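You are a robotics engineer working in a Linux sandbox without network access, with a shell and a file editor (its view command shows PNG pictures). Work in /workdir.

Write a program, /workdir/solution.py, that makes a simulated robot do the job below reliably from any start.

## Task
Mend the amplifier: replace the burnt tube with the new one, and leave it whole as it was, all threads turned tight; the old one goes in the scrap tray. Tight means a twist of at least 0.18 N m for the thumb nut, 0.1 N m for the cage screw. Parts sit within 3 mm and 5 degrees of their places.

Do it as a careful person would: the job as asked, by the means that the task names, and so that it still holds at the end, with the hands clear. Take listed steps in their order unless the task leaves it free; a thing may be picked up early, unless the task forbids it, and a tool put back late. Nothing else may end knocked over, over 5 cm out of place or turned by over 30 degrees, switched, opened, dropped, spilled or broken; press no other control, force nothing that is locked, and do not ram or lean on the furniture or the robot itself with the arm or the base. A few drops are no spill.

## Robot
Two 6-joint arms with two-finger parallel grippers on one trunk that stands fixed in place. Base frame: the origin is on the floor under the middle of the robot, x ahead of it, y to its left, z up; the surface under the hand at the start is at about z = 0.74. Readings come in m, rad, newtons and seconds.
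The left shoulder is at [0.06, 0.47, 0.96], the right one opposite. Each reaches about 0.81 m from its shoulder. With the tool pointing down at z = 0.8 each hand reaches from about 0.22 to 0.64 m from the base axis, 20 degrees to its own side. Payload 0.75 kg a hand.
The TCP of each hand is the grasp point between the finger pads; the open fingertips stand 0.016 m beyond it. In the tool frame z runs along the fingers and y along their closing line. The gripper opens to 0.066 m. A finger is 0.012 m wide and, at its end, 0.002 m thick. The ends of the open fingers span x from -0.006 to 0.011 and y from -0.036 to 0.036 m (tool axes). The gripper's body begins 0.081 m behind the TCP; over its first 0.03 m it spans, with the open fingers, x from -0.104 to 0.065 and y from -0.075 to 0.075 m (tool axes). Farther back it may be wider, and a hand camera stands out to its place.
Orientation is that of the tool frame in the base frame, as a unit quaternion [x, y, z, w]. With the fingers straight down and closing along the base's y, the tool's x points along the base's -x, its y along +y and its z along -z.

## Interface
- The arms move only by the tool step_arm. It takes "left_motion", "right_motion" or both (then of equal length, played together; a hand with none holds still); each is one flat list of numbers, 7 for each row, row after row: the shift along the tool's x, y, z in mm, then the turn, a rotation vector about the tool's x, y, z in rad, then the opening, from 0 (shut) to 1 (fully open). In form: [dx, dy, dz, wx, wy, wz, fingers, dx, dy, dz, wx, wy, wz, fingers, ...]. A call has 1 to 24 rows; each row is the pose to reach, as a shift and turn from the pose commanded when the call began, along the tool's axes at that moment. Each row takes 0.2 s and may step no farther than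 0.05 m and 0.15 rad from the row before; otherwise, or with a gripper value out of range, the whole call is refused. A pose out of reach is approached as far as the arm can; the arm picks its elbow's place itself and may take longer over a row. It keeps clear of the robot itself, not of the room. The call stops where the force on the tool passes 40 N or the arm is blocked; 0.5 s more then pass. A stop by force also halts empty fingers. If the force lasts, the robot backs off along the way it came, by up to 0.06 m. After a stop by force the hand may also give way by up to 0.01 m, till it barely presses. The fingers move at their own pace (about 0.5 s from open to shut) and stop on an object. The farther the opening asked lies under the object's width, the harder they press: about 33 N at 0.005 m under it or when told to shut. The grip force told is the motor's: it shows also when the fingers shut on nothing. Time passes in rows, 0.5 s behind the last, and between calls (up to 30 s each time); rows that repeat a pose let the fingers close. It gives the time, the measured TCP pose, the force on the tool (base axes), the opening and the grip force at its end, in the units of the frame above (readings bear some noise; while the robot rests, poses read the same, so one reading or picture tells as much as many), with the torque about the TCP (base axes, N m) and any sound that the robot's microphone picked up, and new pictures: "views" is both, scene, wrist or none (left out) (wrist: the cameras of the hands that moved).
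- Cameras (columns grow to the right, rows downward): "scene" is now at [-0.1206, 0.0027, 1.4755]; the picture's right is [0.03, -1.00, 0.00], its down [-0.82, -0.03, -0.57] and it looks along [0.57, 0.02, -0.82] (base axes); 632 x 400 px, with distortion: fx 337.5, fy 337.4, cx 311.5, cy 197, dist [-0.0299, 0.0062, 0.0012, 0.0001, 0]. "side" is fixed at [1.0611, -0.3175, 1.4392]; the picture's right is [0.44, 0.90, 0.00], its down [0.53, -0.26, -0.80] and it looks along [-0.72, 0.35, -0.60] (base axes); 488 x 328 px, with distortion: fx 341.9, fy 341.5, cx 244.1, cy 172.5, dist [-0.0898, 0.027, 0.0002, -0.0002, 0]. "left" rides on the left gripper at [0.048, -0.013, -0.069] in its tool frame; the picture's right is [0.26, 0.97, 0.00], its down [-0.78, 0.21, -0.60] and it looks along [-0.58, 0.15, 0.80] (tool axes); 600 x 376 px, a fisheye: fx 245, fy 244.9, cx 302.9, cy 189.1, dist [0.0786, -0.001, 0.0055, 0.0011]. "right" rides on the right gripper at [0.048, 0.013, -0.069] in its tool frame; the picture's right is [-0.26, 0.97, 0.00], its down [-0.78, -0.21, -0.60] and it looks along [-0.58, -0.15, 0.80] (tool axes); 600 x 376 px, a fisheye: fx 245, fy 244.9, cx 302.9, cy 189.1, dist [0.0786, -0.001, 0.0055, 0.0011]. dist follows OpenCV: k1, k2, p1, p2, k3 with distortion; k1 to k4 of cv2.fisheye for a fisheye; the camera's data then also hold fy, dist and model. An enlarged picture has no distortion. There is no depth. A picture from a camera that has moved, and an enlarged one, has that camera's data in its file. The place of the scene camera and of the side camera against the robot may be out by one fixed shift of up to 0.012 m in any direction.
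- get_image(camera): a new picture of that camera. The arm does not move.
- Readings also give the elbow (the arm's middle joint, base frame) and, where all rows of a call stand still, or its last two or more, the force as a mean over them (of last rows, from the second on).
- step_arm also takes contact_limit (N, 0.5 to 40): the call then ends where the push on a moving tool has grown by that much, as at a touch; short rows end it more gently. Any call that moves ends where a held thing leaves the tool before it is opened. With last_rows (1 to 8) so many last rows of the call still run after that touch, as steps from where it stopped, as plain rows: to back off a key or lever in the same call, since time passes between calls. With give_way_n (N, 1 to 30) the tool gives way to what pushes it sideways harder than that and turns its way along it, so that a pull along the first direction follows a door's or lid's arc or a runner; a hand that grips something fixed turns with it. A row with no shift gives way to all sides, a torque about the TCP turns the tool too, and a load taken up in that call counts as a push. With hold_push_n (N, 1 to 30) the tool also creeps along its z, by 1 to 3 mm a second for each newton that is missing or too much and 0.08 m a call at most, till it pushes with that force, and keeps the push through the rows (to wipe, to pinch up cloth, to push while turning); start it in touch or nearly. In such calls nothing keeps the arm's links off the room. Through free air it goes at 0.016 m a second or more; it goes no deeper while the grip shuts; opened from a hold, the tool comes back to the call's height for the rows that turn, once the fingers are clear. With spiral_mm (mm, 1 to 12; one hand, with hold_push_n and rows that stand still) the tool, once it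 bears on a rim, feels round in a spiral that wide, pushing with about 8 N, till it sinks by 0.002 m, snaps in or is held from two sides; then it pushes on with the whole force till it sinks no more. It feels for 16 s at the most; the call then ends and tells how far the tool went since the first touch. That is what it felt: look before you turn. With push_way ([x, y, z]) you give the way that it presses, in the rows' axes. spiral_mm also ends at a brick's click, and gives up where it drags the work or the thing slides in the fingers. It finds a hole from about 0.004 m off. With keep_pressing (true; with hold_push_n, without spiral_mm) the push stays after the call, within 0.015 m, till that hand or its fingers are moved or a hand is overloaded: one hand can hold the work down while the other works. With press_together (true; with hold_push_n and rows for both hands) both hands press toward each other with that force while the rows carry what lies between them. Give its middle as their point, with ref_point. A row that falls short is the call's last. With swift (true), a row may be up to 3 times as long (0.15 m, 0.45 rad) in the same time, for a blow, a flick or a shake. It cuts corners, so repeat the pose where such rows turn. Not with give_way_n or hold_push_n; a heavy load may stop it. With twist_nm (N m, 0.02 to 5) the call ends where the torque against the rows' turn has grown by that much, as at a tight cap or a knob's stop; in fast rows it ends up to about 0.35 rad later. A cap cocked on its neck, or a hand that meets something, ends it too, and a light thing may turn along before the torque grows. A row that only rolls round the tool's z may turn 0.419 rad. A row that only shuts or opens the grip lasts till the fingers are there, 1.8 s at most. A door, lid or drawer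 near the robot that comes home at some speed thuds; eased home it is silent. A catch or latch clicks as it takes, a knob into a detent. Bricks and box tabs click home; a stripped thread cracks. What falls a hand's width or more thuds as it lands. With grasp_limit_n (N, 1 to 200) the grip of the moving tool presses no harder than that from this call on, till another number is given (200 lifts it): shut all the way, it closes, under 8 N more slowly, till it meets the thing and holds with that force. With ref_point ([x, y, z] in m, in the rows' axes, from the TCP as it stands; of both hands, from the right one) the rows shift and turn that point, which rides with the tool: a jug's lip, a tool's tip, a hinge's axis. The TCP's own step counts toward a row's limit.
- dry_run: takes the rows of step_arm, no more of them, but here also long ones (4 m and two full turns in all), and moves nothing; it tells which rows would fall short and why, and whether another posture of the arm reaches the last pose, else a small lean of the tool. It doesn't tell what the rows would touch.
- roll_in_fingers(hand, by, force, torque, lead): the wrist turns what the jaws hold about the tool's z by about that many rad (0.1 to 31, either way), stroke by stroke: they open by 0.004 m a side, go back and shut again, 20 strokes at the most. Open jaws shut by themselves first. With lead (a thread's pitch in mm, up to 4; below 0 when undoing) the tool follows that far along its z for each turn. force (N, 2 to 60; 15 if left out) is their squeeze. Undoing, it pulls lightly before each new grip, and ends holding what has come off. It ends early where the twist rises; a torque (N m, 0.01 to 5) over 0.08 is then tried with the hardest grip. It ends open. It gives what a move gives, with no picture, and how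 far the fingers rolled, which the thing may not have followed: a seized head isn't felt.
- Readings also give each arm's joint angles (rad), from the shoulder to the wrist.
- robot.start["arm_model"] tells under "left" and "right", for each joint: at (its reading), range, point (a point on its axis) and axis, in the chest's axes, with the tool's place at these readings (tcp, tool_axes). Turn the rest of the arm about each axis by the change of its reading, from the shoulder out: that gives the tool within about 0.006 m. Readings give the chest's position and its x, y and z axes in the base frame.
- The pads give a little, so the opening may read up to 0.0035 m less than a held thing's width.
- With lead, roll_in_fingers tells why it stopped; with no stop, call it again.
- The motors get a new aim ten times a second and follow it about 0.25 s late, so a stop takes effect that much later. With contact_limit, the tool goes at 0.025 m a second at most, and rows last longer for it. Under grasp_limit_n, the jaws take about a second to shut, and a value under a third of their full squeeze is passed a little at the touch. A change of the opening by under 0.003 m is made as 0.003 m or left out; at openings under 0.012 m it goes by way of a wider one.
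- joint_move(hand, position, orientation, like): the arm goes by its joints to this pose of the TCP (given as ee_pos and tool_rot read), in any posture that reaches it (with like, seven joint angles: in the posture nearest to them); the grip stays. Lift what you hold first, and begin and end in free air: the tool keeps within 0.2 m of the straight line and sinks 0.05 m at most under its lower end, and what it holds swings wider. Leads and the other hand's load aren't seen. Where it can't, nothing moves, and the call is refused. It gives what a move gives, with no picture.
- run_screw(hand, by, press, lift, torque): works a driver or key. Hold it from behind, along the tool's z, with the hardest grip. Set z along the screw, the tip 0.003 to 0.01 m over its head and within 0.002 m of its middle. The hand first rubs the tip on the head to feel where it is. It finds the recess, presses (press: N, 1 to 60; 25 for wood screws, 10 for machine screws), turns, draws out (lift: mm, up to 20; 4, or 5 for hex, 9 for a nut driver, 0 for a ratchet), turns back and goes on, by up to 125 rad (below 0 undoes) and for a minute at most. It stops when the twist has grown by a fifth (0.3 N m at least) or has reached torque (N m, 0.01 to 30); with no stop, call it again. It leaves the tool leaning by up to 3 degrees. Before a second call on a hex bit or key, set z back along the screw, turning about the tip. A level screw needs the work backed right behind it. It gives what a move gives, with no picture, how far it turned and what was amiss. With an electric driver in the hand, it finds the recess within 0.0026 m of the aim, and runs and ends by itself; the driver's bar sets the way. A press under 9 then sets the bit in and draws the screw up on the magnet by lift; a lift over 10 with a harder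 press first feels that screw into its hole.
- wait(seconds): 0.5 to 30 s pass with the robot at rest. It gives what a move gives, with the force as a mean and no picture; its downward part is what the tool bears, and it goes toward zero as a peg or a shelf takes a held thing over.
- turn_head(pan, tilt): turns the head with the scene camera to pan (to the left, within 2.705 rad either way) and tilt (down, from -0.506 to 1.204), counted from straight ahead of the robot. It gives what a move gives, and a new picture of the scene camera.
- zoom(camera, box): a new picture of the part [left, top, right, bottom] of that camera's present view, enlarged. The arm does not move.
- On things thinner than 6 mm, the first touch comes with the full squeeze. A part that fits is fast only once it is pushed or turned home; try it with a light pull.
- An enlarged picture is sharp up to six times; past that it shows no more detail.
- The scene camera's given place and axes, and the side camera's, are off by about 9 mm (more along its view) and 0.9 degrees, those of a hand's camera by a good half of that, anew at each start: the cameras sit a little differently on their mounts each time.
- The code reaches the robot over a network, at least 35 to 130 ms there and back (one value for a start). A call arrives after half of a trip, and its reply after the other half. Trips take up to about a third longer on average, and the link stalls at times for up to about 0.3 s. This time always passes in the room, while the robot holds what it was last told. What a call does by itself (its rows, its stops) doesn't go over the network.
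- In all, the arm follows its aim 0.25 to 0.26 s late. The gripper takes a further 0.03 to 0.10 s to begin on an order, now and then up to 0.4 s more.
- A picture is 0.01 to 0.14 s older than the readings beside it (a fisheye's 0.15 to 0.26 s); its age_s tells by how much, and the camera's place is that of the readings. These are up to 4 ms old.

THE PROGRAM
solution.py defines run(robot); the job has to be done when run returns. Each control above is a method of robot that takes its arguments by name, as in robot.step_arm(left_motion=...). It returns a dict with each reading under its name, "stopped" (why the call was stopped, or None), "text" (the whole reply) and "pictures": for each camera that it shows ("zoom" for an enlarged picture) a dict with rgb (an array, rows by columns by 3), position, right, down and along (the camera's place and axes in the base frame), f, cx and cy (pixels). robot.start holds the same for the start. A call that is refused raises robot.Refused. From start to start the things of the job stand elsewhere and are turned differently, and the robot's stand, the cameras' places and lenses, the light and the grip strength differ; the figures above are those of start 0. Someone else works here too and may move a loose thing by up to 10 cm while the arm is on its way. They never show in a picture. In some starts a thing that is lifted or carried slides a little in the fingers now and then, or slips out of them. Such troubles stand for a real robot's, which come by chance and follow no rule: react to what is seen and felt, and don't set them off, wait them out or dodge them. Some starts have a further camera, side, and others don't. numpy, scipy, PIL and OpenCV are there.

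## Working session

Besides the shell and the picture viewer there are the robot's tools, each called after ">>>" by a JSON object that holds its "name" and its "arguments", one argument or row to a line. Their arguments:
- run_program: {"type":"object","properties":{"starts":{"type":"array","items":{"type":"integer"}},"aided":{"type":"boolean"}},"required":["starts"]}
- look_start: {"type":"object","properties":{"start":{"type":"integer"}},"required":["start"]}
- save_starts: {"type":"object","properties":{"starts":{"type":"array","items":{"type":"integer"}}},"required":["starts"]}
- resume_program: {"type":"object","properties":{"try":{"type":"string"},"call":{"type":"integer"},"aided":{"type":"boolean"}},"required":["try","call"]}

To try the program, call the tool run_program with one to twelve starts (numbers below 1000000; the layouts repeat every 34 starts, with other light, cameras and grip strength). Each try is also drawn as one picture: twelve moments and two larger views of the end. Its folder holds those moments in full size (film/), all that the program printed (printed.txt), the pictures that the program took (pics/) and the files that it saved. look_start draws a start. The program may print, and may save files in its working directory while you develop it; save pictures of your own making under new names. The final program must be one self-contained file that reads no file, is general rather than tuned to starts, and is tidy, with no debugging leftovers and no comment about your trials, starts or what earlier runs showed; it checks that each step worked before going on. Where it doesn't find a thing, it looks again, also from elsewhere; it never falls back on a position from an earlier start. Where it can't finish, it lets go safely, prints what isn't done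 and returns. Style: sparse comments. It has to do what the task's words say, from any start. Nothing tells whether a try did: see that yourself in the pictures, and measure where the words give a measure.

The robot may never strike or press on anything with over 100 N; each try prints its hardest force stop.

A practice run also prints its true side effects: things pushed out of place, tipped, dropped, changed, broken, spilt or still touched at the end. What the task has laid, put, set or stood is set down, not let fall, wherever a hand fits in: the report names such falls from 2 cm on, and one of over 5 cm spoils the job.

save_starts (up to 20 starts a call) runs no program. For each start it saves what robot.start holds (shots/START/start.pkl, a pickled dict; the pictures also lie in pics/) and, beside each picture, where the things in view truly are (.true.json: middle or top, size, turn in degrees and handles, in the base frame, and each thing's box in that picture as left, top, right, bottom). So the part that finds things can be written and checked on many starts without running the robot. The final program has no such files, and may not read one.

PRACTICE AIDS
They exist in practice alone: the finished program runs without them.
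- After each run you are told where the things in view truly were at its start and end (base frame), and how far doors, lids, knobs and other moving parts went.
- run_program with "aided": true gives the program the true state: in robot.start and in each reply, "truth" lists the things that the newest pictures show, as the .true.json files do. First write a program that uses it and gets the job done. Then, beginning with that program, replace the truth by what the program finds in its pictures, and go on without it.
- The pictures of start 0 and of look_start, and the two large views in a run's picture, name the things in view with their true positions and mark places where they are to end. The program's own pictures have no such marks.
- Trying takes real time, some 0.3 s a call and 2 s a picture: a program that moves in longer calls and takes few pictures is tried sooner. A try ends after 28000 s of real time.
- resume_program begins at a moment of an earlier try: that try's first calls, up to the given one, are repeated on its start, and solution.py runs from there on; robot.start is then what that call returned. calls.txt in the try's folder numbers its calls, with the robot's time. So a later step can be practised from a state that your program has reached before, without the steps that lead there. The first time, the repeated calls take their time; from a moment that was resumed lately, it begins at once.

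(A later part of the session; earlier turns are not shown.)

>>> {"name": "run_program", "arguments": {
  "starts": [521,524,541,511,519,514,525,531,537,518,555,558]
}}

```text
start 521: the program ran to its end; ended at 1541 s after 860 calls; force stops 0; side effects: none; picture: runs/089_start521/film.png
truly, at the start (base frame, m): tube retainer bar middle [0.409, -0.016, 0.879], turned -90.0 degrees; tube cage middle [0.409, -0.04, 0.873], turned -90.0 degrees; rectifier tube middle [0.409, -0.106, 0.838], turned -90.0 degrees; tube middle [0.409, -0.052, 0.842], turned -90.0 degrees; tube middle [0.284, -0.078, 0.755], turned 104.0 degrees; thumb nut middle [0.409, -0.016, 0.893], turned -90.0 degrees; cage screw middle [0.409, 0.068, 0.916], turned -90.0 degrees; cage screw middle [0.409, -0.148, 0.916], turned -90.0 degrees; burnt tube middle [0.409, 0.02, 0.842], turned -90.0 degrees; scrap top [0.414, -0.411, 0.744], turned -58.0 degrees; tube power amplifier middle [0.445, -0.04, 0.829], turned -90.0 degrees; cross screwdriver middle [0.46, -0.255, 0.755], turned 0.0 degrees; scrap tray middle [0.414, -0.411, 0.756], turned -58.0 degrees
truly, at the end (base frame, m): tube retainer bar middle [0.408, -0.016, 0.879], turned -90.0 degrees; tube cage middle [0.409, -0.04, 0.873], turned -90.0 degrees; rectifier tube middle [0.409, -0.106, 0.838], turned -90.0 degrees; tube middle [0.409, -0.052, 0.842], turned -90.0 degrees; tube middle [0.409, 0.02, 0.842], turned -91.0 degrees; thumb nut middle [0.409, -0.016, 0.893], turned -28.0 degrees; cage screw middle [0.409, 0.068, 0.916], turned 39.0 degrees; cage screw middle [0.409, -0.148, 0.916], turned 29.0 degrees; burnt tube middle [0.41, -0.413, 0.76], turned -150.0 degrees; scrap top [0.414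, -0.411, 0.744], turned -58.0 degrees; scrap tray middle [0.414, -0.411, 0.756], turned -58.0 degrees; cross screwdriver middle [0.46, -0.255, 0.755], turned 0.0 degrees
['d1@857'] t=1541 n=860 real=1756 cpu=77

start 524: the program ran to its end; ended at 1590 s after 925 calls; force stops 0; side effects: none; picture: runs/089_start524/film.png
truly, at the start (base frame, m): tube retainer bar middle [0.459, 0.084, 0.879], turned -90.0 degrees; tube cage middle [0.459, 0.06, 0.873], turned -90.0 degrees; rectifier tube middle [0.459, -0.006, 0.838], turned -90.0 degrees; tube middle [0.459, 0.048, 0.842], turned -90.0 degrees; tube middle [0.388, -0.091, 0.755], turned 53.0 degrees; thumb nut middle [0.459, 0.084, 0.893], turned -90.0 degrees; cage screw middle [0.459, -0.048, 0.916], turned -90.0 degrees; burnt tube middle [0.459, 0.12, 0.842], turned -90.0 degrees; scrap top [0.576, -0.272, 0.744], turned -108.0 degrees; tube power amplifier middle [0.495, 0.06, 0.829], turned -90.0 degrees; cross screwdriver middle [0.529, -0.148, 0.755], turned 0.0 degrees
truly, at the end (base frame, m): tube retainer bar middle [0.459, 0.085, 0.879], turned -90.0 degrees; tube cage middle [0.459, 0.06, 0.873], turned -90.0 degrees; rectifier tube middle [0.459, -0.006, 0.838], turned -90.0 degrees; tube middle [0.459, 0.048, 0.842], turned -90.0 degrees; tube middle [0.459, 0.12, 0.842], turned -91.0 degrees; thumb nut middle [0.459, 0.084, 0.893], turned 2.0 degrees; cage screw middle [0.459, 0.168, 0.916], turned 27.0 degrees; cage screw middle [0.459, -0.048, 0.916], turned 14.0 degrees; burnt tube middle [0.571, -0.273, 0.76], turned 137.0 degrees; scrap top [0.576, -0.272, 0.744], turned -108.0 degrees; scrap tray middle [0.576, -0.272, 0.756], turned -108.0 degrees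; cross screwdriver middle [0.529, -0.148, 0.755], turned 0.0 degrees
['d1@923'] t=1590 n=925 real=1869 cpu=75

start 541: the program ran to its end; ended at 1368 s after 756 calls; force stops 0; side effects: none; picture: runs/089_start541/film.png
truly, at the start (base frame, m): tube retainer bar middle [0.336, 0.172, 0.879], turned -45.0 degrees; tube cage middle [0.353, 0.155, 0.873], turned -45.0 degrees; rectifier tube middle [0.4, 0.108, 0.838], turned -45.0 degrees; tube middle [0.361, 0.146, 0.842], turned -45.0 degrees; tube middle [0.385, -0.03, 0.755], turned -86.0 degrees; thumb nut middle [0.336, 0.172, 0.893], turned -45.0 degrees; cage screw middle [0.276, 0.231, 0.916], turned -45.0 degrees; cage screw middle [0.429, 0.078, 0.916], turned -45.0 degrees; burnt tube middle [0.31, 0.197, 0.842], turned -45.0 degrees; scrap top [0.613, -0.096, 0.744], turned 130.0 degrees; tube power amplifier middle [0.378, 0.18, 0.829], turned -45.0 degrees; leaflet middle [0.588, 0.344, 0.873], turned -41.0 degrees; cross screwdriver middle [0.562, 0.045, 0.755], turned 43.0 degrees; scrap tray middle [0.613, -0.096, 0.756], turned 130.0 degrees
truly, at the end (base frame, m): tube retainer bar middle [0.336, 0.172, 0.879], turned -45.0 degrees; tube cage middle [0.352, 0.155, 0.873], turned -45.0 degrees; rectifier tube middle [0.399, 0.108, 0.838], turned -45.0 degrees; tube middle [0.361, 0.146, 0.842], turned -45.0 degrees; tube middle [0.31, 0.197, 0.842], turned -46.0 degrees; thumb nut middle [0.336, 0.172, 0.893], turned 52.0 degrees; cage screw middle [0.276, 0.231, 0.916], turned 76.0 degrees; cage screw middle [0.429, 0.078, 0.916], turned 75.0 degrees; burnt tube middle [0.601, -0.105, 0.76], turned 64.0 degrees; scrap top [0.613, -0.096, 0.744],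 turned 130.0 degrees; tube power amplifier middle [0.378, 0.18, 0.829], turned -45.0 degrees; leaflet middle [0.588, 0.344, 0.873], turned -41.0 degrees
['d1@754'] t=1368 n=756 real=1617 cpu=79

start 511: the program ran to its end; ended at 1615 s after 820 calls; force stops 2, the hardest at 40 N; side effects: none; picture: runs/089_start511/film.png
truly, at the start (base frame, m): tube retainer bar middle [0.359, -0.016, 0.879], turned -90.0 degrees; tube cage middle [0.359, -0.04, 0.873], turned -90.0 degrees; rectifier tube middle [0.359, -0.106, 0.838], turned -90.0 degrees; tube middle [0.359, -0.052, 0.842], turned -90.0 degrees; tube middle [0.321, -0.388, 0.755], turned -48.0 degrees; thumb nut middle [0.359, -0.016, 0.893], turned -90.0 degrees; cage screw middle [0.359, 0.068, 0.916], turned -90.0 degrees; cage screw middle [0.359, -0.148, 0.916], turned -90.0 degrees; burnt tube middle [0.359, 0.02, 0.842], turned -90.0 degrees; scrap top [0.442, -0.353, 0.744], turned -88.0 degrees; tube power amplifier middle [0.395, -0.04, 0.829], turned -90.0 degrees; cross screwdriver middle [0.432, -0.232, 0.755], turned 10.0 degrees; scrap tray middle [0.442, -0.353, 0.756], turned -88.0 degrees; leaflet middle [0.673, 0.041, 0.873], turned -99.0 degrees
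truly, at the end (base frame, m): tube retainer bar middle [0.359, -0.016, 0.879], turned -90.0 degrees; tube cage middle [0.359, -0.04, 0.873], turned -90.0 degrees; rectifier tube middle [0.359, -0.106, 0.838], turned -90.0 degrees; tube middle [0.359, -0.052, 0.842], turned -90.0 degrees; tube middle [0.359, 0.02, 0.842], turned -91.0 degrees; thumb nut middle [0.359, -0.016, 0.893], turned 12.0 degrees; cage screw middle [0.359, 0.068, 0.916], turned 45.0 degrees; cage screw middle [0.359, -0.148, 0.916], turned 30.0 degrees; burnt tube middle [0.437, -0.356, 0.76], turned -118.0 degrees; scrap top [0.442, -0.353, 0.744], turned -88.0 degrees; scrap tray middle [0.442, -0.353, 0.756], turned -88.0 degrees; cross screwdriver middle [0.432, -0.232, 0.755], turned 10.0 degrees; tube power amplifier middle [0.395, -0.04, 0.829], turned -90.0 degrees
['d1@818'] t=1615 n=820 real=1751 cpu=70

start 519: the program ran to its end; ended at 1355 s after 785 calls; force stops 0; side effects: none; picture: runs/089_start519/film.png
truly, at the start (base frame, m): tube retainer bar middle [0.409, 0.034, 0.879], turned -90.0 degrees; tube cage middle [0.409, 0.01, 0.873], turned -90.0 degrees; rectifier tube middle [0.409, -0.056, 0.838], turned -90.0 degrees; tube middle [0.409, -0.002, 0.842], turned -90.0 degrees; tube middle [0.227, -0.098, 0.755], turned -34.0 degrees; thumb nut middle [0.409, 0.034, 0.893], turned -90.0 degrees; cage screw middle [0.409, 0.118, 0.916], turned -90.0 degrees; cage screw middle [0.409, -0.098, 0.916], turned -90.0 degrees; burnt tube middle [0.409, 0.07, 0.842], turned -90.0 degrees; scrap top [0.537, -0.37, 0.744], turned -99.0 degrees; tube power amplifier middle [0.445, 0.01, 0.829], turned -90.0 degrees; cross screwdriver middle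 [0.506, -0.21, 0.755], turned 29.0 degrees; scrap tray middle [0.537, -0.37, 0.756], turned -99.0 degrees
truly, at the end (base frame, m): tube retainer bar middle [0.41, 0.033, 0.879], turned -91.0 degrees; tube cage middle [0.409, 0.01, 0.873], turned -90.0 degrees; rectifier tube middle [0.409, -0.056, 0.838], turned -90.0 degrees; tube middle [0.409, -0.002, 0.842], turned -90.0 degrees; tube middle [0.409, 0.07, 0.842], turned -89.0 degrees; thumb nut middle [0.409, 0.034, 0.893], turned -15.0 degrees; cage screw middle [0.409, -0.098, 0.916], turned 31.0 degrees; burnt tube middle [0.533, -0.372, 0.76], turned -132.0 degrees; scrap top [0.537, -0.37, 0.744], turned -99.0 degrees; scrap tray middle [0.537, -0.37, 0.756], turned -99.0 degrees; cross screwdriver middle [0.506, -0.21, 0.755], turned 29.0 degrees
['d1@783'] t=1355 n=785 real=1593 cpu=71

start 514: the program ran to its end; ended at 1288 s after 722 calls; force stops 0; side effects: none; picture: runs/089_start514/film.png
truly, at the start (base frame, m): tube retainer bar middle [0.336, 0.172, 0.879], turned -45.0 degrees; tube cage middle [0.353, 0.155, 0.873], turned -45.0 degrees; rectifier tube middle [0.4, 0.108, 0.838], turned -45.0 degrees; tube middle [0.361, 0.146, 0.842], turned -45.0 degrees; tube middle [0.339, 0.005, 0.755], turned 88.0 degrees; thumb nut middle [0.336, 0.172, 0.893], turned -45.0 degrees; cage screw middle [0.276, 0.231, 0.916], turned -45.0 degrees; cage screw middle [0.429, 0.078, 0.916], turned -45.0 degrees; burnt tube middle [0.31, 0.197, 0.842], turned -45.0 degrees; scrap top [0.609, -0.059, 0.744], turned -55.0 degrees; tube power amplifier middle [0.378, 0.18, 0.829], turned -45.0 degrees; cross screwdriver middle [0.525, 0.034, 0.755], turned 48.0 degrees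; leaflet middle [0.655, 0.282, 0.873], turned -35.0 degrees; scrap tray middle [0.609, -0.059, 0.756], turned -55.0 degrees
truly, at the end (base frame, m): tube retainer bar middle [0.336, 0.172, 0.879], turned -45.0 degrees; tube cage middle [0.353, 0.155, 0.873], turned -45.0 degrees; rectifier tube middle [0.4, 0.108, 0.838], turned -45.0 degrees; tube middle [0.361, 0.146, 0.842], turned -45.0 degrees; tube middle [0.31, 0.197, 0.842], turned -46.0 degrees; thumb nut middle [0.336, 0.172, 0.893], turned 48.0 degrees; cage screw middle [0.276, 0.231, 0.916], turned 71.0 degrees; cage screw middle [0.429, 0.078, 0.916], turned 69.0 degrees; burnt tube middle [0.595, -0.07, 0.759], turned 76.0 degrees; scrap top [0.609, -0.059, 0.744], turned -55.0 degrees; tube power amplifier middle [0.378, 0.18, 0.829], turned -45.0 degrees; leaflet middle [0.655, 0.282, 0.873], turned -35.0 degrees
['d1@720'] t=1288 n=722 real=1536 cpu=71

start 525: the program ran to its end; ended at 1552 s after 837 calls; force stops 0; side effects: none; picture: runs/089_start525/film.png
truly, at the start (base frame, m): tube retainer bar middle [0.459, 0.134, 0.879], turned -90.0 degrees; tube cage middle [0.459, 0.11, 0.873], turned -90.0 degrees; rectifier tube middle [0.459, 0.044, 0.838], turned -90.0 degrees; tube middle [0.459, 0.098, 0.842], turned -90.0 degrees; tube middle [0.34, -0.2, 0.789], turned -90.0 degrees; thumb nut middle [0.459, 0.134, 0.893], turned -90.0 degrees; cage screw middle [0.459, 0.218, 0.916], turned -90.0 degrees; cage screw middle [0.459, 0.002, 0.916], turned -90.0 degrees; burnt tube middle [0.459, 0.17, 0.842], turned -90.0 degrees; scrap top [0.524, -0.257, 0.744], turned -147.0 degrees; tube power amplifier middle [0.495, 0.11, 0.829], turned -90.0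 degrees; cross screwdriver middle [0.516, -0.078, 0.755], turned -6.0 degrees; scrap tray middle [0.524, -0.257, 0.756], turned -147.0 degrees
truly, at the end (base frame, m): tube retainer bar middle [0.459, 0.134, 0.879], turned -90.0 degrees; tube cage middle [0.459, 0.11, 0.873], turned -90.0 degrees; rectifier tube middle [0.459, 0.044, 0.838], turned -90.0 degrees; tube middle [0.459, 0.098, 0.842], turned -90.0 degrees; tube middle [0.459, 0.17, 0.842], turned -90.0 degrees; thumb nut middle [0.459, 0.134, 0.893], turned -2.0 degrees; cage screw middle [0.459, 0.218, 0.916], turned 26.0 degrees; cage screw middle [0.459, 0.002, 0.916], turned 13.0 degrees; burnt tube middle [0.52, -0.257, 0.76], turned 118.0 degrees; scrap top [0.524, -0.257, 0.744], turned -147.0 degrees; scrap tray middle [0.524, -0.257, 0.756], turned -147.0 degrees; tube power amplifier middle [0.495, 0.11, 0.829], turned -90.0 degrees
['d1@835'] t=1552 n=837 real=1854 cpu=79

start 531: the program ran to its end; ended at 1422 s after 750 calls; force stops 0; side effects: none; picture: runs/089_start531/film.png
truly, at the start (base frame, m): tube retainer bar middle [0.359, 0.084, 0.879], turned -90.0 degrees; tube cage middle [0.359, 0.06, 0.873], turned -90.0 degrees; rectifier tube middle [0.359, -0.006, 0.838], turned -90.0 degrees; tube middle [0.359, 0.048, 0.842], turned -90.0 degrees; tube middle [0.298, -0.224, 0.758], turned -5.0 degrees; thumb nut middle [0.359, 0.084, 0.893], turned -90.0 degrees; cage screw middle [0.359, 0.168, 0.916], turned -90.0 degrees; cage screw middle [0.359, -0.048, 0.916], turned -90.0 degrees; burnt tube middle [0.359, 0.12, 0.842], turned -90.0 degrees; scrap top [0.416, -0.297, 0.744], turned -94.0 degrees; tube power amplifier middle [0.395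, 0.06, 0.829], turned -90.0 degrees; cross screwdriver middle [0.471, -0.171, 0.755], turned 18.0 degrees; scrap tray middle [0.416, -0.297, 0.756], turned -94.0 degrees
truly, at the end (base frame, m): tube retainer bar middle [0.36, 0.084, 0.879], turned -90.0 degrees; tube cage middle [0.359, 0.06, 0.873], turned -90.0 degrees; rectifier tube middle [0.359, -0.006, 0.838], turned -90.0 degrees; tube middle [0.359, 0.048, 0.842], turned -90.0 degrees; tube middle [0.359, 0.12, 0.842], turned -90.0 degrees; thumb nut middle [0.359, 0.084, 0.893], turned -10.0 degrees; cage screw middle [0.359, 0.168, 0.916], turned 40.0 degrees; cage screw middle [0.359, -0.048, 0.916], turned 23.0 degrees; burnt tube middle [0.42, -0.295, 0.76], turned 144.0 degrees; scrap top [0.416, -0.297, 0.744], turned -94.0 degrees; scrap tray middle [0.416, -0.297, 0.756], turned -94.0 degrees; cross screwdriver middle [0.471, -0.171, 0.755], turned 18.0 degrees; medium diffuser block middle [0.53, -0.585, 0.778], turned 95.0 degrees; tube power amplifier middle [0.395, 0.06, 0.829], turned -90.0 degrees
['d1@748'] t=1422 n=750 real=1594 cpu=76

start 537: the program ran to its end; ended at 1274 s after 672 calls; force stops 4, the hardest at 41 N; side effects: none; picture: runs/089_start537/film.png
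truly, at the start (base frame, m): tube retainer bar middle [0.359, 0.084, 0.879], turned -90.0 degrees; tube cage middle [0.359, 0.06, 0.873], turned -90.0 degrees; rectifier tube middle [0.359, -0.006, 0.838], turned -90.0 degrees; tube middle [0.359, 0.048, 0.842], turned -90.0 degrees; tube middle [0.226, -0.018, 0.755], turned 40.0 degrees; thumb nut middle [0.359, 0.084, 0.893], turned -90.0 degrees; cage screw middle [0.359, 0.168, 0.916], turned -90.0 degrees; cage screw middle [0.359, -0.048, 0.916], turned -90.0 degrees; burnt tube middle [0.359, 0.12, 0.842], turned -90.0 degrees; scrap top [0.405, -0.283, 0.744], turned 161.0 degrees; tube power amplifier middle [0.395, 0.06, 0.829], turned -90.0 degrees; cross screwdriver middle [0.419, -0.137, 0.755], turned 8.0 degrees; scrap tray middle [0.405, -0.283, 0.756], turned 161.0 degrees
truly, at the end (base frame, m): tube retainer bar middle [0.348, 0.135, 0.892], turned -86.0 degrees; tube cage middle [0.359, 0.092, 0.874], turned -89.0 degrees; rectifier tube middle [0.357, -0.011, 0.838], turned -87.0 degrees; tube middle [0.354, 0.043, 0.842], turned -87.0 degrees; tube middle [0.351, 0.115, 0.842], turned -89.0 degrees; thumb nut middle [0.353, 0.079, 0.893], turned -37.0 degrees; cage screw middle [0.356, 0.199, 0.918], turned 119.0 degrees; cage screw middle [0.36, -0.015, 0.916], turned 18.0 degrees; burnt tube middle [0.397, -0.284, 0.759], turned -178.0 degrees; scrap top [0.405, -0.283, 0.744], turned 161.0 degrees; scrap tray middle [0.405, -0.283, 0.756], turned 161.0 degrees; cross screwdriver middle [0.419, -0.137, 0.755], turned 8.0 degrees; medium diffuser block middle [0.53, -0.585, 0.778], turned 95.0 degrees; tube power amplifier middle [0.39, 0.056, 0.829], turned -87.0 degrees
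put the cage back: stopped in row 13 (left hand): the force on the tool passed its limit at 41 N (the readings are from after the stop)
   at call 567 ('Trouble', ['cage_on:497', 'go:292', 'drive:289'])
put the cage back: stopped in row 15 (left hand): the force on the tool passed its limit at 40 N (the readings are from after the stop)
   at call 574 ('Trouble', ['cage_on:497', 'go:292', 'drive:289'])
put the cage back: stopped in row 3 (left hand): the force on the tool passed its limit at 40 N (the readings are from after the stop)
   at call 591 ('Trouble', ['cage_on:498', 'line_up_cage:473', 'lower:250', 'drive:289'])
put the cage back: stopped in row 4 (left hand): the force on the tool passed its limit at 40 N (the readings are from after the stop)
   at call 609 ('Trouble', ['cage_on:498', 'line_up_cage:471', 'hover:242', 'place_logged:38', 'place:231', 'drive:289'])
put the cage back: something has slipped out of the left hand
   at call 668 ('Lost', ['cage_on:498', 'line_up_cage:471', 'hover:242', 'place_logged:38', 'place:231', 'drive:281', 'play:366'])
GAVE UP at cageon
['nuttight@548'] t=1274 n=672 real=1616 cpu=77

start 518: the program ran to its end; ended at 2540 s after 1546 calls; force stops 0; side effects: none; picture: runs/089_start518/film.png
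truly, at the start (base frame, m): tube retainer bar middle [0.409, 0.134, 0.879], turned -90.0 degrees; tube cage middle [0.409, 0.11, 0.873], turned -90.0 degrees; rectifier tube middle [0.409, 0.044, 0.838], turned -90.0 degrees; tube middle [0.409, 0.098, 0.842], turned -90.0 degrees; tube middle [0.345, -0.164, 0.755], turned -1.0 degrees; thumb nut middle [0.409, 0.134, 0.893], turned -90.0 degrees; cage screw middle [0.409, 0.218, 0.916], turned -90.0 degrees; cage screw middle [0.409, 0.002, 0.916], turned -90.0 degrees; burnt tube middle [0.409, 0.17, 0.842], turned -90.0 degrees; scrap top [0.488, -0.255, 0.744], turned -84.0 degrees; tube power amplifier middle [0.445, 0.11, 0.829], turned -90.0 degrees; cross screwdriver middle [0.44, -0.092, 0.755], turned 3.0 degrees; leaflet middle [0.703, 0.072, 0.873], turned -82.0 degrees; scrap tray middle [0.488, -0.255, 0.756], turned -84.0 degrees
truly, at the end (base frame, m): tube retainer bar middle [0.408, 0.135, 0.879], turned -90.0 degrees; tube cage middle [0.409, 0.111, 0.873], turned -90.0 degrees; rectifier tube middle [0.409, 0.044, 0.838], turned -90.0 degrees; tube middle [0.409, 0.098, 0.842], turned -90.0 degrees; tube middle [0.409, 0.17, 0.842], turned -91.0 degrees; thumb nut middle [0.409, 0.134, 0.893], turned -2.0 degrees; cage screw middle [0.409, 0.218, 0.916], turned 32.0 degrees; cage screw middle [0.409, 0.002, 0.916], turned 1.0 degrees; burnt tube middle [0.485, -0.255, 0.76], turned -153.0 degrees; scrap top [0.488, -0.255, 0.744], turned -84.0 degrees; scrap tray middle [0.488, -0.255, 0.756], turned -84.0 degrees; tube power amplifier middle [0.445, 0.11, 0.829], turned -90.0 degrees; medium diffuser block middle [0.58, -0.535, 0.778], turned 95.0 degrees; cross screwdriver middle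 [0.44, -0.092, 0.755], turned 3.0 degrees
plug the new tube in: the tube is not in sight
   at call 494 ('Trouble', ['fit_new:909', 'pick_tube:784', 'locate_tube:737'])
plug the new tube in: the tube is not in sight
   at call 643 ('Trouble', ['fit_new:909', 'pick_tube:784', 'locate_tube:737'])
plug the new tube in: the tube is not in sight
   at call 800 ('Trouble', ['fit_new:909', 'pick_tube:784', 'locate_tube:737'])
plug the new tube in: the tube is not in sight
   at call 943 ('Trouble', ['fit_new:909', 'pick_tube:784', 'locate_tube:737'])
['d1@1544'] t=2540 n=1546 real=2658 cpu=229

start 555: the program ran to its end; ended at 1268 s after 687 calls; force stops 0; side effects: none; picture: runs/089_start555/film.png
truly, at the start (base frame, m): tube retainer bar middle [0.409, -0.016, 0.879], turned -90.0 degrees; tube cage middle [0.409, -0.04, 0.873], turned -90.0 degrees; rectifier tube middle [0.409, -0.106, 0.838], turned -90.0 degrees; tube middle [0.409, -0.052, 0.842], turned -90.0 degrees; tube middle [0.284, -0.078, 0.755], turned 104.0 degrees; thumb nut middle [0.409, -0.016, 0.893], turned -90.0 degrees; cage screw middle [0.409, 0.068, 0.916], turned -90.0 degrees; cage screw middle [0.409, -0.148, 0.916], turned -90.0 degrees; burnt tube middle [0.409, 0.02, 0.842], turned -90.0 degrees; scrap top [0.414, -0.411, 0.744], turned -58.0 degrees; tube power amplifier middle [0.445, -0.04, 0.829], turned -90.0 degrees; cross screwdriver middle [0.46, -0.255, 0.755], turned 0.0 degrees
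truly, at the end (base frame, m): tube retainer bar middle [0.408, -0.016, 0.879], turned -90.0 degrees; tube cage middle [0.409, -0.04, 0.873], turned -90.0 degrees; rectifier tube middle [0.409, -0.106, 0.838], turned -90.0 degrees; tube middle [0.409, -0.052, 0.842], turned -90.0 degrees; tube middle [0.409, 0.02, 0.842], turned -91.0 degrees; thumb nut middle [0.409, -0.016, 0.893], turned -25.0 degrees; cage screw middle [0.409, 0.068, 0.916], turned 37.0 degrees; cage screw middle [0.409, -0.148, 0.916], turned 73.0 degrees; burnt tube middle [0.412, -0.41, 0.76], turned -166.0 degrees; scrap top [0.414, -0.411, 0.744], turned -58.0 degrees; scrap tray middle [0.414, -0.411, 0.756], turned -58.0 degrees; cross screwdriver middle [0.46, -0.255, 0.755], turned 0.0 degrees
['d1@684'] t=1268 n=687 real=1501 cpu=70

start 558: the program ran to its end; ended at 1712 s after 1200 calls; force stops 0; side effects: none; picture: runs/089_start558/film.png
truly, at the start (base frame, m): tube retainer bar middle [0.459, 0.084, 0.879], turned -90.0 degrees; tube cage middle [0.459, 0.06, 0.873], turned -90.0 degrees; rectifier tube middle [0.459, -0.006, 0.838], turned -90.0 degrees; tube middle [0.459, 0.048, 0.842], turned -90.0 degrees; tube middle [0.388, -0.091, 0.755], turned 53.0 degrees; thumb nut middle [0.459, 0.084, 0.893], turned -90.0 degrees; cage screw middle [0.459, 0.168, 0.916], turned -90.0 degrees; burnt tube middle [0.459, 0.12, 0.842], turned -90.0 degrees; scrap top [0.575, -0.272, 0.744], turned -108.0 degrees; tube power amplifier middle [0.495, 0.06, 0.829], turned -90.0 degrees; cross screwdriver middle [0.529, -0.148, 0.755], turned 0.0 degrees; scrap tray middle [0.575, -0.272, 0.756], turned -108.0 degrees; leaflet middle [0.714, 0.128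, 0.873], turned -93.0 degrees
truly, at the end (base frame, m): tube retainer bar middle [0.301, 0.147, 0.746], turned -90.0 degrees; tube cage middle [0.403, 0.386, 0.817], turned 22.0 degrees; rectifier tube middle [0.459, -0.006, 0.838], turned -90.0 degrees; tube middle [0.459, 0.048, 0.842], turned -90.0 degrees; tube middle [0.429, -0.3, 0.755], turned -22.0 degrees; thumb nut middle [0.3, -0.003, 0.748], turned -37.0 degrees; cage screw middle [0.303, 0.346, 0.86], turned 156.0 degrees; cage screw middle [0.503, 0.427, 0.86], turned 142.0 degrees; burnt tube middle [0.569, -0.272, 0.76], turned 128.0 degrees; scrap top [0.575, -0.272, 0.744], turned -108.0 degrees; scrap tray middle [0.575, -0.272, 0.756], turned -108.0 degrees; cross screwdriver middle [0.529, -0.148, 0.755], turned 0.0 degrees
plug the new tube in: the new tube does not sit well in the fingers
   at call 508 ('Trouble', ['fit_new:910', 'hand_to_left:856'])
plug the new tube in: the new tube does not sit well in the fingers
   at call 674 ('Trouble', ['fit_new:910', 'hand_to_left:856'])
plug the new tube in: the new tube does not sit well in the fingers
   at call 848 ('Trouble', ['fit_new:910', 'hand_to_left:856'])
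plug the new tube in: the new tube does not sit well in the fingers
   at call 1020 ('Trouble', ['fit_new:910', 'hand_to_left:856'])
plug the new tube in: the new tube does not sit well in the fingers
   at call 1190 ('Trouble', ['fit_new:910', 'hand_to_left:856'])
GAVE UP at new
['scrap@325'] t=1712 n=1200 real=1967 cpu=108
```

```bash
cd /workdir; r=089_start537; n=$(grep -n "===== baron" runs/$r/log.txt | cut -d: -f1); sed -n "$n,+75p" runs/$r/log.txt | grep -v " miss " | cut -c1-230 | head -60
```

```text
# ===== baron
433 835.5 l set_grip<look_about<find_part n=1 tip=[359.5 115.6 921.7] tilt=[ 1.  -0.7] q6=2.417 bend=1.25 w=65.9 sq=0 F=[-3.2  5.  -1.8] 
434 838.6 l go<travel<look_about n=12 tip=[403.1 267.1 930.2] tilt=[-0.2  0.1] q6=2.100 bend=1.52 w=65.9 sq=0 F=[ 1.2 -2.1  6.7] 
435 838.6 get_image look<look_about<find_part 
436 840.8 l roll<look_about<find_part n=7 tip=[403.3 269.  928.1] tilt=[-0.3  0. ] q6=0.003 bend=1.53 w=65.9 sq=0 F=[-0.9  0.1  5.3] 
437 840.8 get_image look<look_about<find_part 
438 843.2 l roll<look_about<find_part n=7 tip=[403.3 269.5 927.6] tilt=[-0.3  0.2] q6=-2.094 bend=1.53 w=65.9 sq=0 F=[-3.4  2.5  0.6] 
439 843.2 get_image look<look_about<find_part 
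# fit1229 bar_shape v=3 at [401.8 269.3 752. ] moved [-1.2  0.7  0. ] [0.  0.  0.4] merit 0.51
# fit1230 bar_shape v=3 at [401.7 269.3 752. ] moved [1.7 2.3 0. ] [ 0.   0.  -0.6] merit 0.51
# fit1231 bar_shape v=3 at [237.9 -56.1 752. ] moved [-3.1 -8.1  0. ] [0.  0.  1.3] merit 0.16
# fit1232 bar_shape v=3 at [357.  270.1 752. ] moved [ 5.  -2.9  0. ] [ 0.   0.  -0.6] merit 0.15
# fit1233 bar_shape v=3 at [335.8 434.3 752. ] moved [ 7.8 -0.7  0. ] [0.  0.  1.4] merit 0.06
440 843.2 dry_run allowed<first_possible<grip_on every row is in reach
441 845.5 l set_grip<grasp<fetch n=1 tip=[403.1 269.1 927.2] tilt=[-0.5  0. ] q6=-2.106 bend=1.53 w=53.0 sq=0 F=[ 1.1 -1.8  4.1] 
442 851.0 l go<travel<grasp n=24 tip=[402.9 270.1 979.2] tilt=[-1.9  1.5] q6=0.365 bend=1.38 w=53.0 sq=0 F=[-12.6   7.7  -5.3] 
443 853.2 l go<travel<grasp n=8 tip=[401.6 270.6 774.7] tilt=[-2.2  1.5] q6=0.482 bend=1.68 w=53.0 sq=0 F=[ 2.2 -0.7  5.4] 
444 855.1 l place<hover<grasp n=6 tip=[401.2 269.5 761.5] tilt=[-1.2  0.7] q6=0.487 bend=1.70 w=53.0 sq=0 F=[ 2.9 -1.9  4.8] 
445 856.8 l lower<grasp<fetch n=5 tip=[402.5 269.6 740.8] tilt=[0.1 0.1] q6=0.492 bend=1.72 w=53.0 sq=0 F=[ 3.6 -1.4  5.8] 
446 858.3 l set_grip<grasp<fetch n=1 tip=[402.6 269.7 740.4] tilt=[0.2 0.1] q6=0.492 bend=1.72 w=36.8 sq=33 F=[-4.6  1.2  7.3] 
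447 864.0 l go<travel<put_over_stud n=24 tip=[358.8  76.6 961. ] tilt=[-0.1 -0.2] q6=-0.698 bend=0.96 w=36.8 sq=34 F=[-8.5 11.  -2.2] 
448 865.4 l go<travel<put_over_stud n=4 tip=[359.4  75.6 918.2] tilt=[ 0.  -0.4] q6=-0.705 bend=1.06 w=36.8 sq=32 F=[ 2.4 -2.1  5.5] 
449 865.4 zoom zoom<in_hand<put_over_stud 
# fit1234 bar_shape v=1 at [358.7  74.2 931.9] moved [-0.1 -1.6  0.3] [0. 0. 0.] merit 0.16
# fit1235 bar_shape v=1 at [358.5  64.6 928.7] moved [ -0.3 -11.2  -2.9] [ 4.3 -0.1 -0. ] merit 0.27
450 867.5 l place<hover<insert n=6 tip=[359.2  76.6 898.8] tilt=[ 0.2 -0.4] q6=-0.702 bend=1.11 w=36.8 sq=33 F=[ 0.7 -3.3  6.5] 
451 869.6 l place<hover<insert n=7 tip=[356.8  74.7 896.7] tilt=[ 0.1 -0.3] q6=-0.696 bend=1.11 w=36.8 sq=33 F=[ 0.8 -2.5  6.6] 
452 871.7 l place<hover<insert n=7 tip=[358.5  76.  894.7] tilt=[ 0.3 -0.4] q6=-0.696 bend=1.12 w=36.8 sq=33 F=[ 2.8 -3.6  6.1] 
453 873.7 l lower<insert<put_over_stud n=7 tip=[358.9  75.8 879.6] tilt=[ 0.3 -0.4] q6=-0.695 bend=1.14 w=36.8 sq=32 F=[ 2.1 -3.6  6. ] 
454 875.4 l lower<insert<put_over_stud n=5 tip=[358.5  76.  869.3] tilt=[ 0.2 -0.4] q6=-0.696 bend=1.16 w=36.8 sq=33 F=[ 2.5 -4.1  5.9] 
455 876.9 l set_grip<let_go<bar_on n=1 tip=[357.9  76.6 869.1] tilt=[ 0.1 -0.2] q6=-0.696 bend=1.16 w=48.8 sq=0 F=[-8.6 11.2 -3.4] 
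456 878.4 l go<let_go<bar_on n=4 tip=[358.   76.8 905.4] tilt=[ 0.1 -0.2] q6=-0.697 bend=1.10 w=48.8 sq=0 F=[-0.3 -0.7 -8.9] 
457 879.6 wait  
# ===== nuton
458 881.1 l set_grip<look_about<find_part n=1 tip=[357.8  77.  906.6] tilt=[ 0.  -0.2] q6=-0.697 bend=1.10 w=65.8 sq=0 F=[-4.2  6.  -3. ] 
459 885.6 l go<travel<look_about n=19 tip=[266.7 272.7 929.8] tilt=[-0.4  0.5] q6=-2.109 bend=1.95 w=65.8 sq=0 F=[ 1.3 -2.3  6.8] 
460 885.6 get_image look<look_about<find_part 
461 887.8 l roll<look_about<find_part n=7 tip=[265.4 272.4 927.1] tilt=[-0.3  0.4] q6=-0.009 bend=1.96 w=65.8 sq=0 F=[-2.5  1.3  1.6] 
462 887.8 get_image look<look_about<find_part 
463 890.1 l roll<look_about<find_part n=7 tip=[265.2 272.8 926.7] tilt=[-0.2  0.6] q6=2.096 bend=1.96 w=65.8 sq=0 F=[-1.3  2.   0.7] 
464 890.1 get_image look<look_about<find_part 
# fit1236 nut_shape v=3 at [264.6 270.5 740. ] moved [-0.  -0.3  0. ] [0. 0. 0.] merit 0.80
# fit1237 nut_shape v=3 at [264.5 270.6 740. ] moved [2.5 0.6 0. ] [0. 0. 0.] merit 0.80
# fit1238 nut_shape v=3 at [332.4 394.4 740. ] moved [ 1.4 -7.6  0. ] [0. 0. 0.] merit 0.29
# fit1239 nut_shape v=3 at [340.9 431.  740. ] moved [ 6.9 -1.   0. ] [0. 0. 0.] merit 0.26
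# fit1240 nut_shape v=3 at [344.  456.3 740. ] moved [ 1.  -2.7  0. ] [0. 0. 0.] merit 0.41
465 890.1 dry_run allowed<first_possible<grip_on every row is in reach
466 892.5 l set_grip<grasp<fetch n=1 tip=[264.7 273.  926.6] tilt=[-0.3  0.8] q6=2.099 bend=1.96 w=42.9 sq=0 F=[-4.5  5.9  0. ] 
467 898.1 l go<travel<grasp n=24 tip=[264.8 271.2 804.9] tilt=[-2.5  2. ] q6=0.305 bend=2.10 w=42.9 sq=0 F=[ 1.9 -2.3  5.3] 
468 899.0 l go<travel<grasp n=1 tip=[264.6 272.2 776.1] tilt=[-2.5  2.4] q6=0.312 bend=2.12 w=42.9 sq=0 F=[ 2.3 -0.7  6.8] 
469 900.8 l place<hover<grasp n=6 tip=[263.4 272.1 760.9] tilt=[-1.3  1.3] q6=0.312 bend=2.15 w=42.9 sq=0 F=[ 1.3 -3.6  6.6] 
470 902.7 l place<hover<grasp n=6 tip=[264.  271.7 761.5] tilt=[-1.5  1.6] q6=0.316 bend=2.14 w=42.9 sq=0 F=[ 1.5 -3.2  6.4] 
471 904.4 l lower<grasp<fetch n=5 tip=[265.2 269.8 743.2] tilt=[-0.2 -0.1] q6=0.310 bend=2.16 w=42.9 sq=0 F=[ 2.9 -2.9  6.4] 
472 906.0 l set_grip<grasp<fetch n=1 tip=[264.9 270.2 742.9] tilt=[-0.2 -0. ] q6=0.311 bend=2.16 w=25.8 sq=34 F=[0.5 0.1 7.4] 
473 911.5 l go<travel<put_over_stud n=24 tip=[358.5  77.6 939. ] tilt=[-0.1  0. ] q6=-0.000 bend=1.02 w=25.8 sq=33 F=[ 2.8 -2.3  4.7] 
474 912.4 l go<travel<put_over_stud n=1 tip=[358.5  77.7 938.1] tilt=[-0.1  0.1] q6=-0.001 bend=1.02 w=25.8 sq=33 F=[-0.4  1.6  2.8] 
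475 912.4 zoom zoom<in_hand<put_over_stud 
# fit1241 nut_shape v=1 at [358.7  77.8 937.1] moved [0. 0. 0.] [0. 0. 0.] merit 0.73
# fit1242 nut_shape v=1 at [359.   77.5 936.6] moved [ 0.3 -0.3 -0.5] [-0.5 -0.4 -0. ] merit 0.72
476 914.5 l place<hover<insert n=6 tip=[357.5  77.3 908.6] tilt=[-0.1 -0. ] q6=-0.001 bend=1.09 w=25.8 sq=33 F=[ 1.  -2.5  5.1] 
```

```bash
cd /workdir; r=089_start537; n=$(grep -n "===== cageon" runs/$r/log.txt | cut -d: -f1); sed -n "$((n-14)),+62p" runs/$r/log.txt | grep -v " miss \|head_shape" | cut -c1-250
```

```text
542 1055.8 l roll<look_round<check_rise n=2 tip=[357.9  76.5 925.4] tilt=[-0.1  0.2] q6=-2.093 bend=1.04 w=46.9 sq=0 F=[ 7.5 -7.7 -2.5] 
543 1055.8 zoom zoom<look_round<check_rise 
544 1058.0 l roll<look_round<check_rise n=7 tip=[358.1  76.3 926.4] tilt=[0.1 0.2] q6=-0.006 bend=1.04 w=46.9 sq=0 F=[ 5.1 -6.6 -3.1] 
545 1058.0 zoom zoom<look_round<check_rise 
546 1060.3 l roll<look_round<check_rise n=7 tip=[357.9  75.8 926.9] tilt=[0.1 0.1] q6=2.095 bend=1.04 w=46.9 sq=0 F=[-0.2  1.1 -6. ] 
547 1060.3 zoom zoom<look_round<check_rise 
# fit1243 nut_shape v=1 at [358.   75.9 887.8] moved [ 0.3 -0.7  0. ] [0. 0. 0.] merit 0.82
# fit1244 nut_shape v=1 at [358.   77.1 887.8] moved [0.3 0.5 0. ] [0. 0. 0.] merit 0.82
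# fit1245 nut_shape v=1 at [357.   76.5 887.8] moved [-0.7 -0.1  0. ] [0. 0. 0.] merit 0.87
# fit1246 nut_shape v=1 at [357.9  75.8 887.5] moved [ 0.2 -0.7  0. ] [0. 0. 0.] merit 0.82
# fit1247 nut_shape v=1 at [358.   76.9 887.5] moved [0.3 0.4 0. ] [0. 0. 0.] merit 0.82
# fit1248 nut_shape v=1 at [357.   76.7 887.5] moved [-0.6  0.2  0. ] [0. 0. 0.] merit 0.86
# rise [-0.079  -0.1468 -0.3057]
548 1061.8 wait  
# ===== cageon
549 1062.6 r go<travel<rest n=1 tip=[ 300.3 -381.2 1042.9] tilt=[-0.2 -0.1] q6=-0.148 bend=1.71 w=65.9 sq=0 F=[ 0.9 -0.6  5.8] 
550 1064.1 l set_grip<look_about<find_part n=1 tip=[358.   75.5 927.6] tilt=[ 0.2 -0.1] q6=2.096 bend=1.04 w=65.9 sq=0 F=[ 5.1 -6.9  2.9] 
551 1068.0 l go<travel<look_about n=16 tip=[460.8 420.7 979.3] tilt=[-0.1  0.2] q6=2.100 bend=1.39 w=65.9 sq=0 F=[-14.8   0.3  -4.4] 
552 1068.0 get_image look<look_about<find_part 
553 1070.2 l roll<look_about<find_part n=7 tip=[462.3 420.6 978.8] tilt=[-0.2  0. ] q6=0.007 bend=1.38 w=65.9 sq=0 F=[-14.9   0.9  -5.1] 
554 1070.2 get_image look<look_about<find_part 
555 1072.5 l roll<look_about<find_part n=7 tip=[462.7 420.3 979.3] tilt=[-0.2  0.1] q6=-2.088 bend=1.38 w=65.9 sq=0 F=[-14.    2.   -4.1] 
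556 1072.5 get_image look<look_about<find_part 
# fit1249 cage_shape v=3 at [460.9 419.  864. ] moved [-0.9 -0.4  0. ] [ 0.   0.  -0.2] merit 0.61
# fit1250 cage_shape v=3 at [465.3 427.6 864. ] moved [-6.7 -0.4  0. ] [ 0.   0.  -1.8] merit 0.21
557 1072.5 dry_run allowed<first_possible<grip_on every row is in reach
558 1074.2 l set_grip<grasp<fetch n=1 tip=[463.1 420.3 979.6] tilt=[-0.4  0.1] q6=-2.093 bend=1.37 w=29.9 sq=0 F=[-14.2   1.1  -4.9] 
559 1079.3 l go<travel<grasp n=22 tip=[465.1 418.2 910.5] tilt=[17.8 -0.4] q6=0.122 bend=1.81 w=29.9 sq=0 F=[ 2.  -0.7  6.8] 
560 1081.1 l place<hover<grasp n=6 tip=[465.4 418.7 896. ] tilt=[17.8 -0.5] q6=0.127 bend=1.84 w=29.9 sq=0 F=[ 1.6 -0.7  7. ] 
561 1083.0 l lower<grasp<fetch n=6 tip=[465.9 418.8 871. ] tilt=[17.8 -0.7] q6=0.127 bend=1.87 w=29.9 sq=0 F=[ 2.8 -2.1  7.2] 
562 1084.3 l set_grip<grasp<fetch n=1 tip=[465.8 419.1 869.4] tilt=[17.8 -0.7] q6=0.131 bend=1.87 w=12.0 sq=33 F=[ 3.7 -1.8  6.5] 
563 1087.4 l go<cage_on<attempt n=12 tip=[ 466.7  419.5 1082.6] tilt=[17.9 -0.5] q6=0.099 bend=1.35 w=12.2 sq=33 F=[ -5.1  -1.3 -12.2] 
564 1093.0 l go<cage_on<attempt n=24 tip=[ 368.9  102.3 1087.2] tilt=[ -0.4 -17.7] q6=-0.833 bend=0.91 w=12.2 sq=33 F=[-14.3  14.3 -15.5] 
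565 1094.8 l go<cage_on<attempt n=6 tip=[ 352.8   48.2 1074.5] tilt=[ -0.5 -18.2] q6=-0.723 bend=0.80 w=12.2 sq=33 F=[ 11.5 -11.7   2.8] 
566 1094.8 zoom zoom<front_view<see_cage 
# heads 1.58 [[0.3, -4.8, 130.5], [-0.2, -4.6, 162.1]] [ 8.3 -0.3 -0.3]
567 1098.4 l go<cage_on<attempt n=14 tip=[ 351.2   40.9 1022.1] tilt=[  2.7 -16. ] q6=-0.723 bend=0.98 w=11.5 sq=33 F=[-7.4  5.7 -6.5] heard: pop | stops so far: 1, the hardest at 41 N | stopped in row 13 (left hand): the force on the tool passed its
# TROUBLE stopped in row 13 (left hand): the force on the tool passed its limit at 41 N (the readings are from after the stop) Trouble ['cage_on:497', 'go:292', 'drive:289']
568 1099.2 r set_grip<back_off<attempt n=1 tip=[ 299.7 -380.9 1038.6] tilt=[-1.  -0.2] q6=-0.149 bend=1.72 w=65.9 sq=0 F=[ 0.7  0.4 -0.1] heard: snap | stops so far: 1, the hardest at 41 N
569 1100.7 r go<back_off<attempt n=4 tip=[ 300.8 -383.5 1076.2] tilt=[-1.2 -0.2] q6=-0.159 bend=1.59 w=65.9 sq=0 F=[-10.5  -2.4  -9.6] stops so far: 1, the hardest at 41 N
570 1101.8 r go<travel<rest n=2 tip=[ 300.5 -382.3 1044.2] tilt=[-0.1  0.1] q6=-0.153 bend=1.71 w=65.9 sq=0 F=[13.2  3.1  6.3] stops so far: 1, the hardest at 41 N
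571 1103.3 l go<cage_on<attempt n=4 tip=[ 350.    43.5 1102.5] tilt=[  3.7 -16.9] q6=-0.688 bend=0.66 w=11.5 sq=33 F=[-15.   18.9 -18.2] stops so far: 1, the hardest at 41 N
572 1105.8 l go<cage_on<attempt n=9 tip=[ 352.4   48.  1080.1] tilt=[ -0.  -10.6] q6=-0.678 bend=0.54 w=11.5 sq=33 F=[ 20.9 -25.7  10.2] stops so far: 1, the hardest at 41 N
573 1105.8 zoom zoom<front_view<see_cage 
# heads 1.6 [[-3.5, -2.8, 174.7], [-4.6, -4.5, 134.3]] [-10.6  -0.4  -0.1]
574 1109.8 l go<cage_on<attempt n=15 tip=[ 349.3   34.3 1020.7] tilt=[  3.  -26.4] q6=-0.829 bend=1.19 w=12.2 sq=33 F=[-3.1  3.2 -5.2] heard: pop | stops so far: 2, the hardest at 41 N | stopped in row 15 (left hand): the force on the tool passed its
# TROUBLE stopped in row 15 (left hand): the force on the tool passed its limit at 40 N (the readings are from after the stop) Trouble ['cage_on:497', 'go:292', 'drive:289']
575 1110.7 r go<travel<rest n=1 tip=[ 299.9 -382.3 1042.8] tilt=[-0.1  0. ] q6=-0.152 bend=1.72 w=65.9 sq=0 F=[-8.9 -2.5 -4.9] heard: snap | stops so far: 2, the hardest at 41 N
576 1112.4 l go<cage_on<attempt n=5 tip=[ 348.7   33.8 1098. ] tilt=[  3.4 -27.3] q6=-0.757 bend=0.93 w=12.2 sq=33 F=[ -8.8  11.7 -14.3] stops so far: 2, the hardest at 41 N
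577 1114.9 l go<cage_on<attempt n=9 tip=[ 352.7   44.5 1082.8] tilt=[  0.6 -21.8] q6=-0.752 bend=0.85 w=12.2 sq=32 F=[ 15.8 -17.2   5.8] stops so far: 2, the hardest at 41 N
578 1114.9 zoom zoom<front_view<see_cage 
# heads 1.6 [[1.1, -5.6, 180.7], [-2.5, -4.5, 132.0]] [-12.9   0.1  -0. ]
579 1118.9 l go<cage_on<attempt n=15 tip=[ 343.7   24.9 1003.8] tilt=[  1.3 -37.5] q6=-1.121 bend=1.42 w=12.5 sq=33 F=[  4.3 -18.3  19. ] stops so far: 2, the hardest at 41 N
580 1119.8 r set_grip<end_view<see_cage n=1 tip=[ 301.1 -382.1 1043.8] tilt=[0.  0.2] q6=-0.153 bend=1.71 w=65.9 sq=0 F=[-5.  -1.2 -0.2] stops so far: 2, the hardest at 41 N
581 1123.2 r go<travel<end_view n=14 tip=[ 335.4 -166.   954.2] tilt=[-0.6 19.5] q6=-0.996 bend=1.64 w=65.9 sq=0 F=[2.2 0.2 7.5] stops so far: 2, the hardest at 41 N
582 1123.2 zoom zoom<end_view<see_cage 
583 1123.2 zoom zoom<front_view<see_cage 
# heads 1.13 [[15.1, -8.1, 40.2], [7.3, -16.4, 72.5]] [9.  3.1 0.6]
584 1125.8 l go<place<hover n=3 tip=[ 344.9   24.5 1023.7] tilt=[  1.7 -38.5] q6=-1.102 bend=1.39 w=12.3 sq=33 F=[  0.7  -2.7 -14.2] stops so far: 2, the hardest at 41 N
585 1126.7 joint_move anchor<place<hover stops so far: 2, the hardest at 41 N
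586 1128.8 l place<hover<line_up_cage n=7 tip=[356.4  20.1 999.3] tilt=[  0.4 -33.8] q6=-1.007 bend=1.29 w=12.5 sq=33 F=[ 3.3 -9.7 19.8] stops so far: 2, the hardest at 41 N
```

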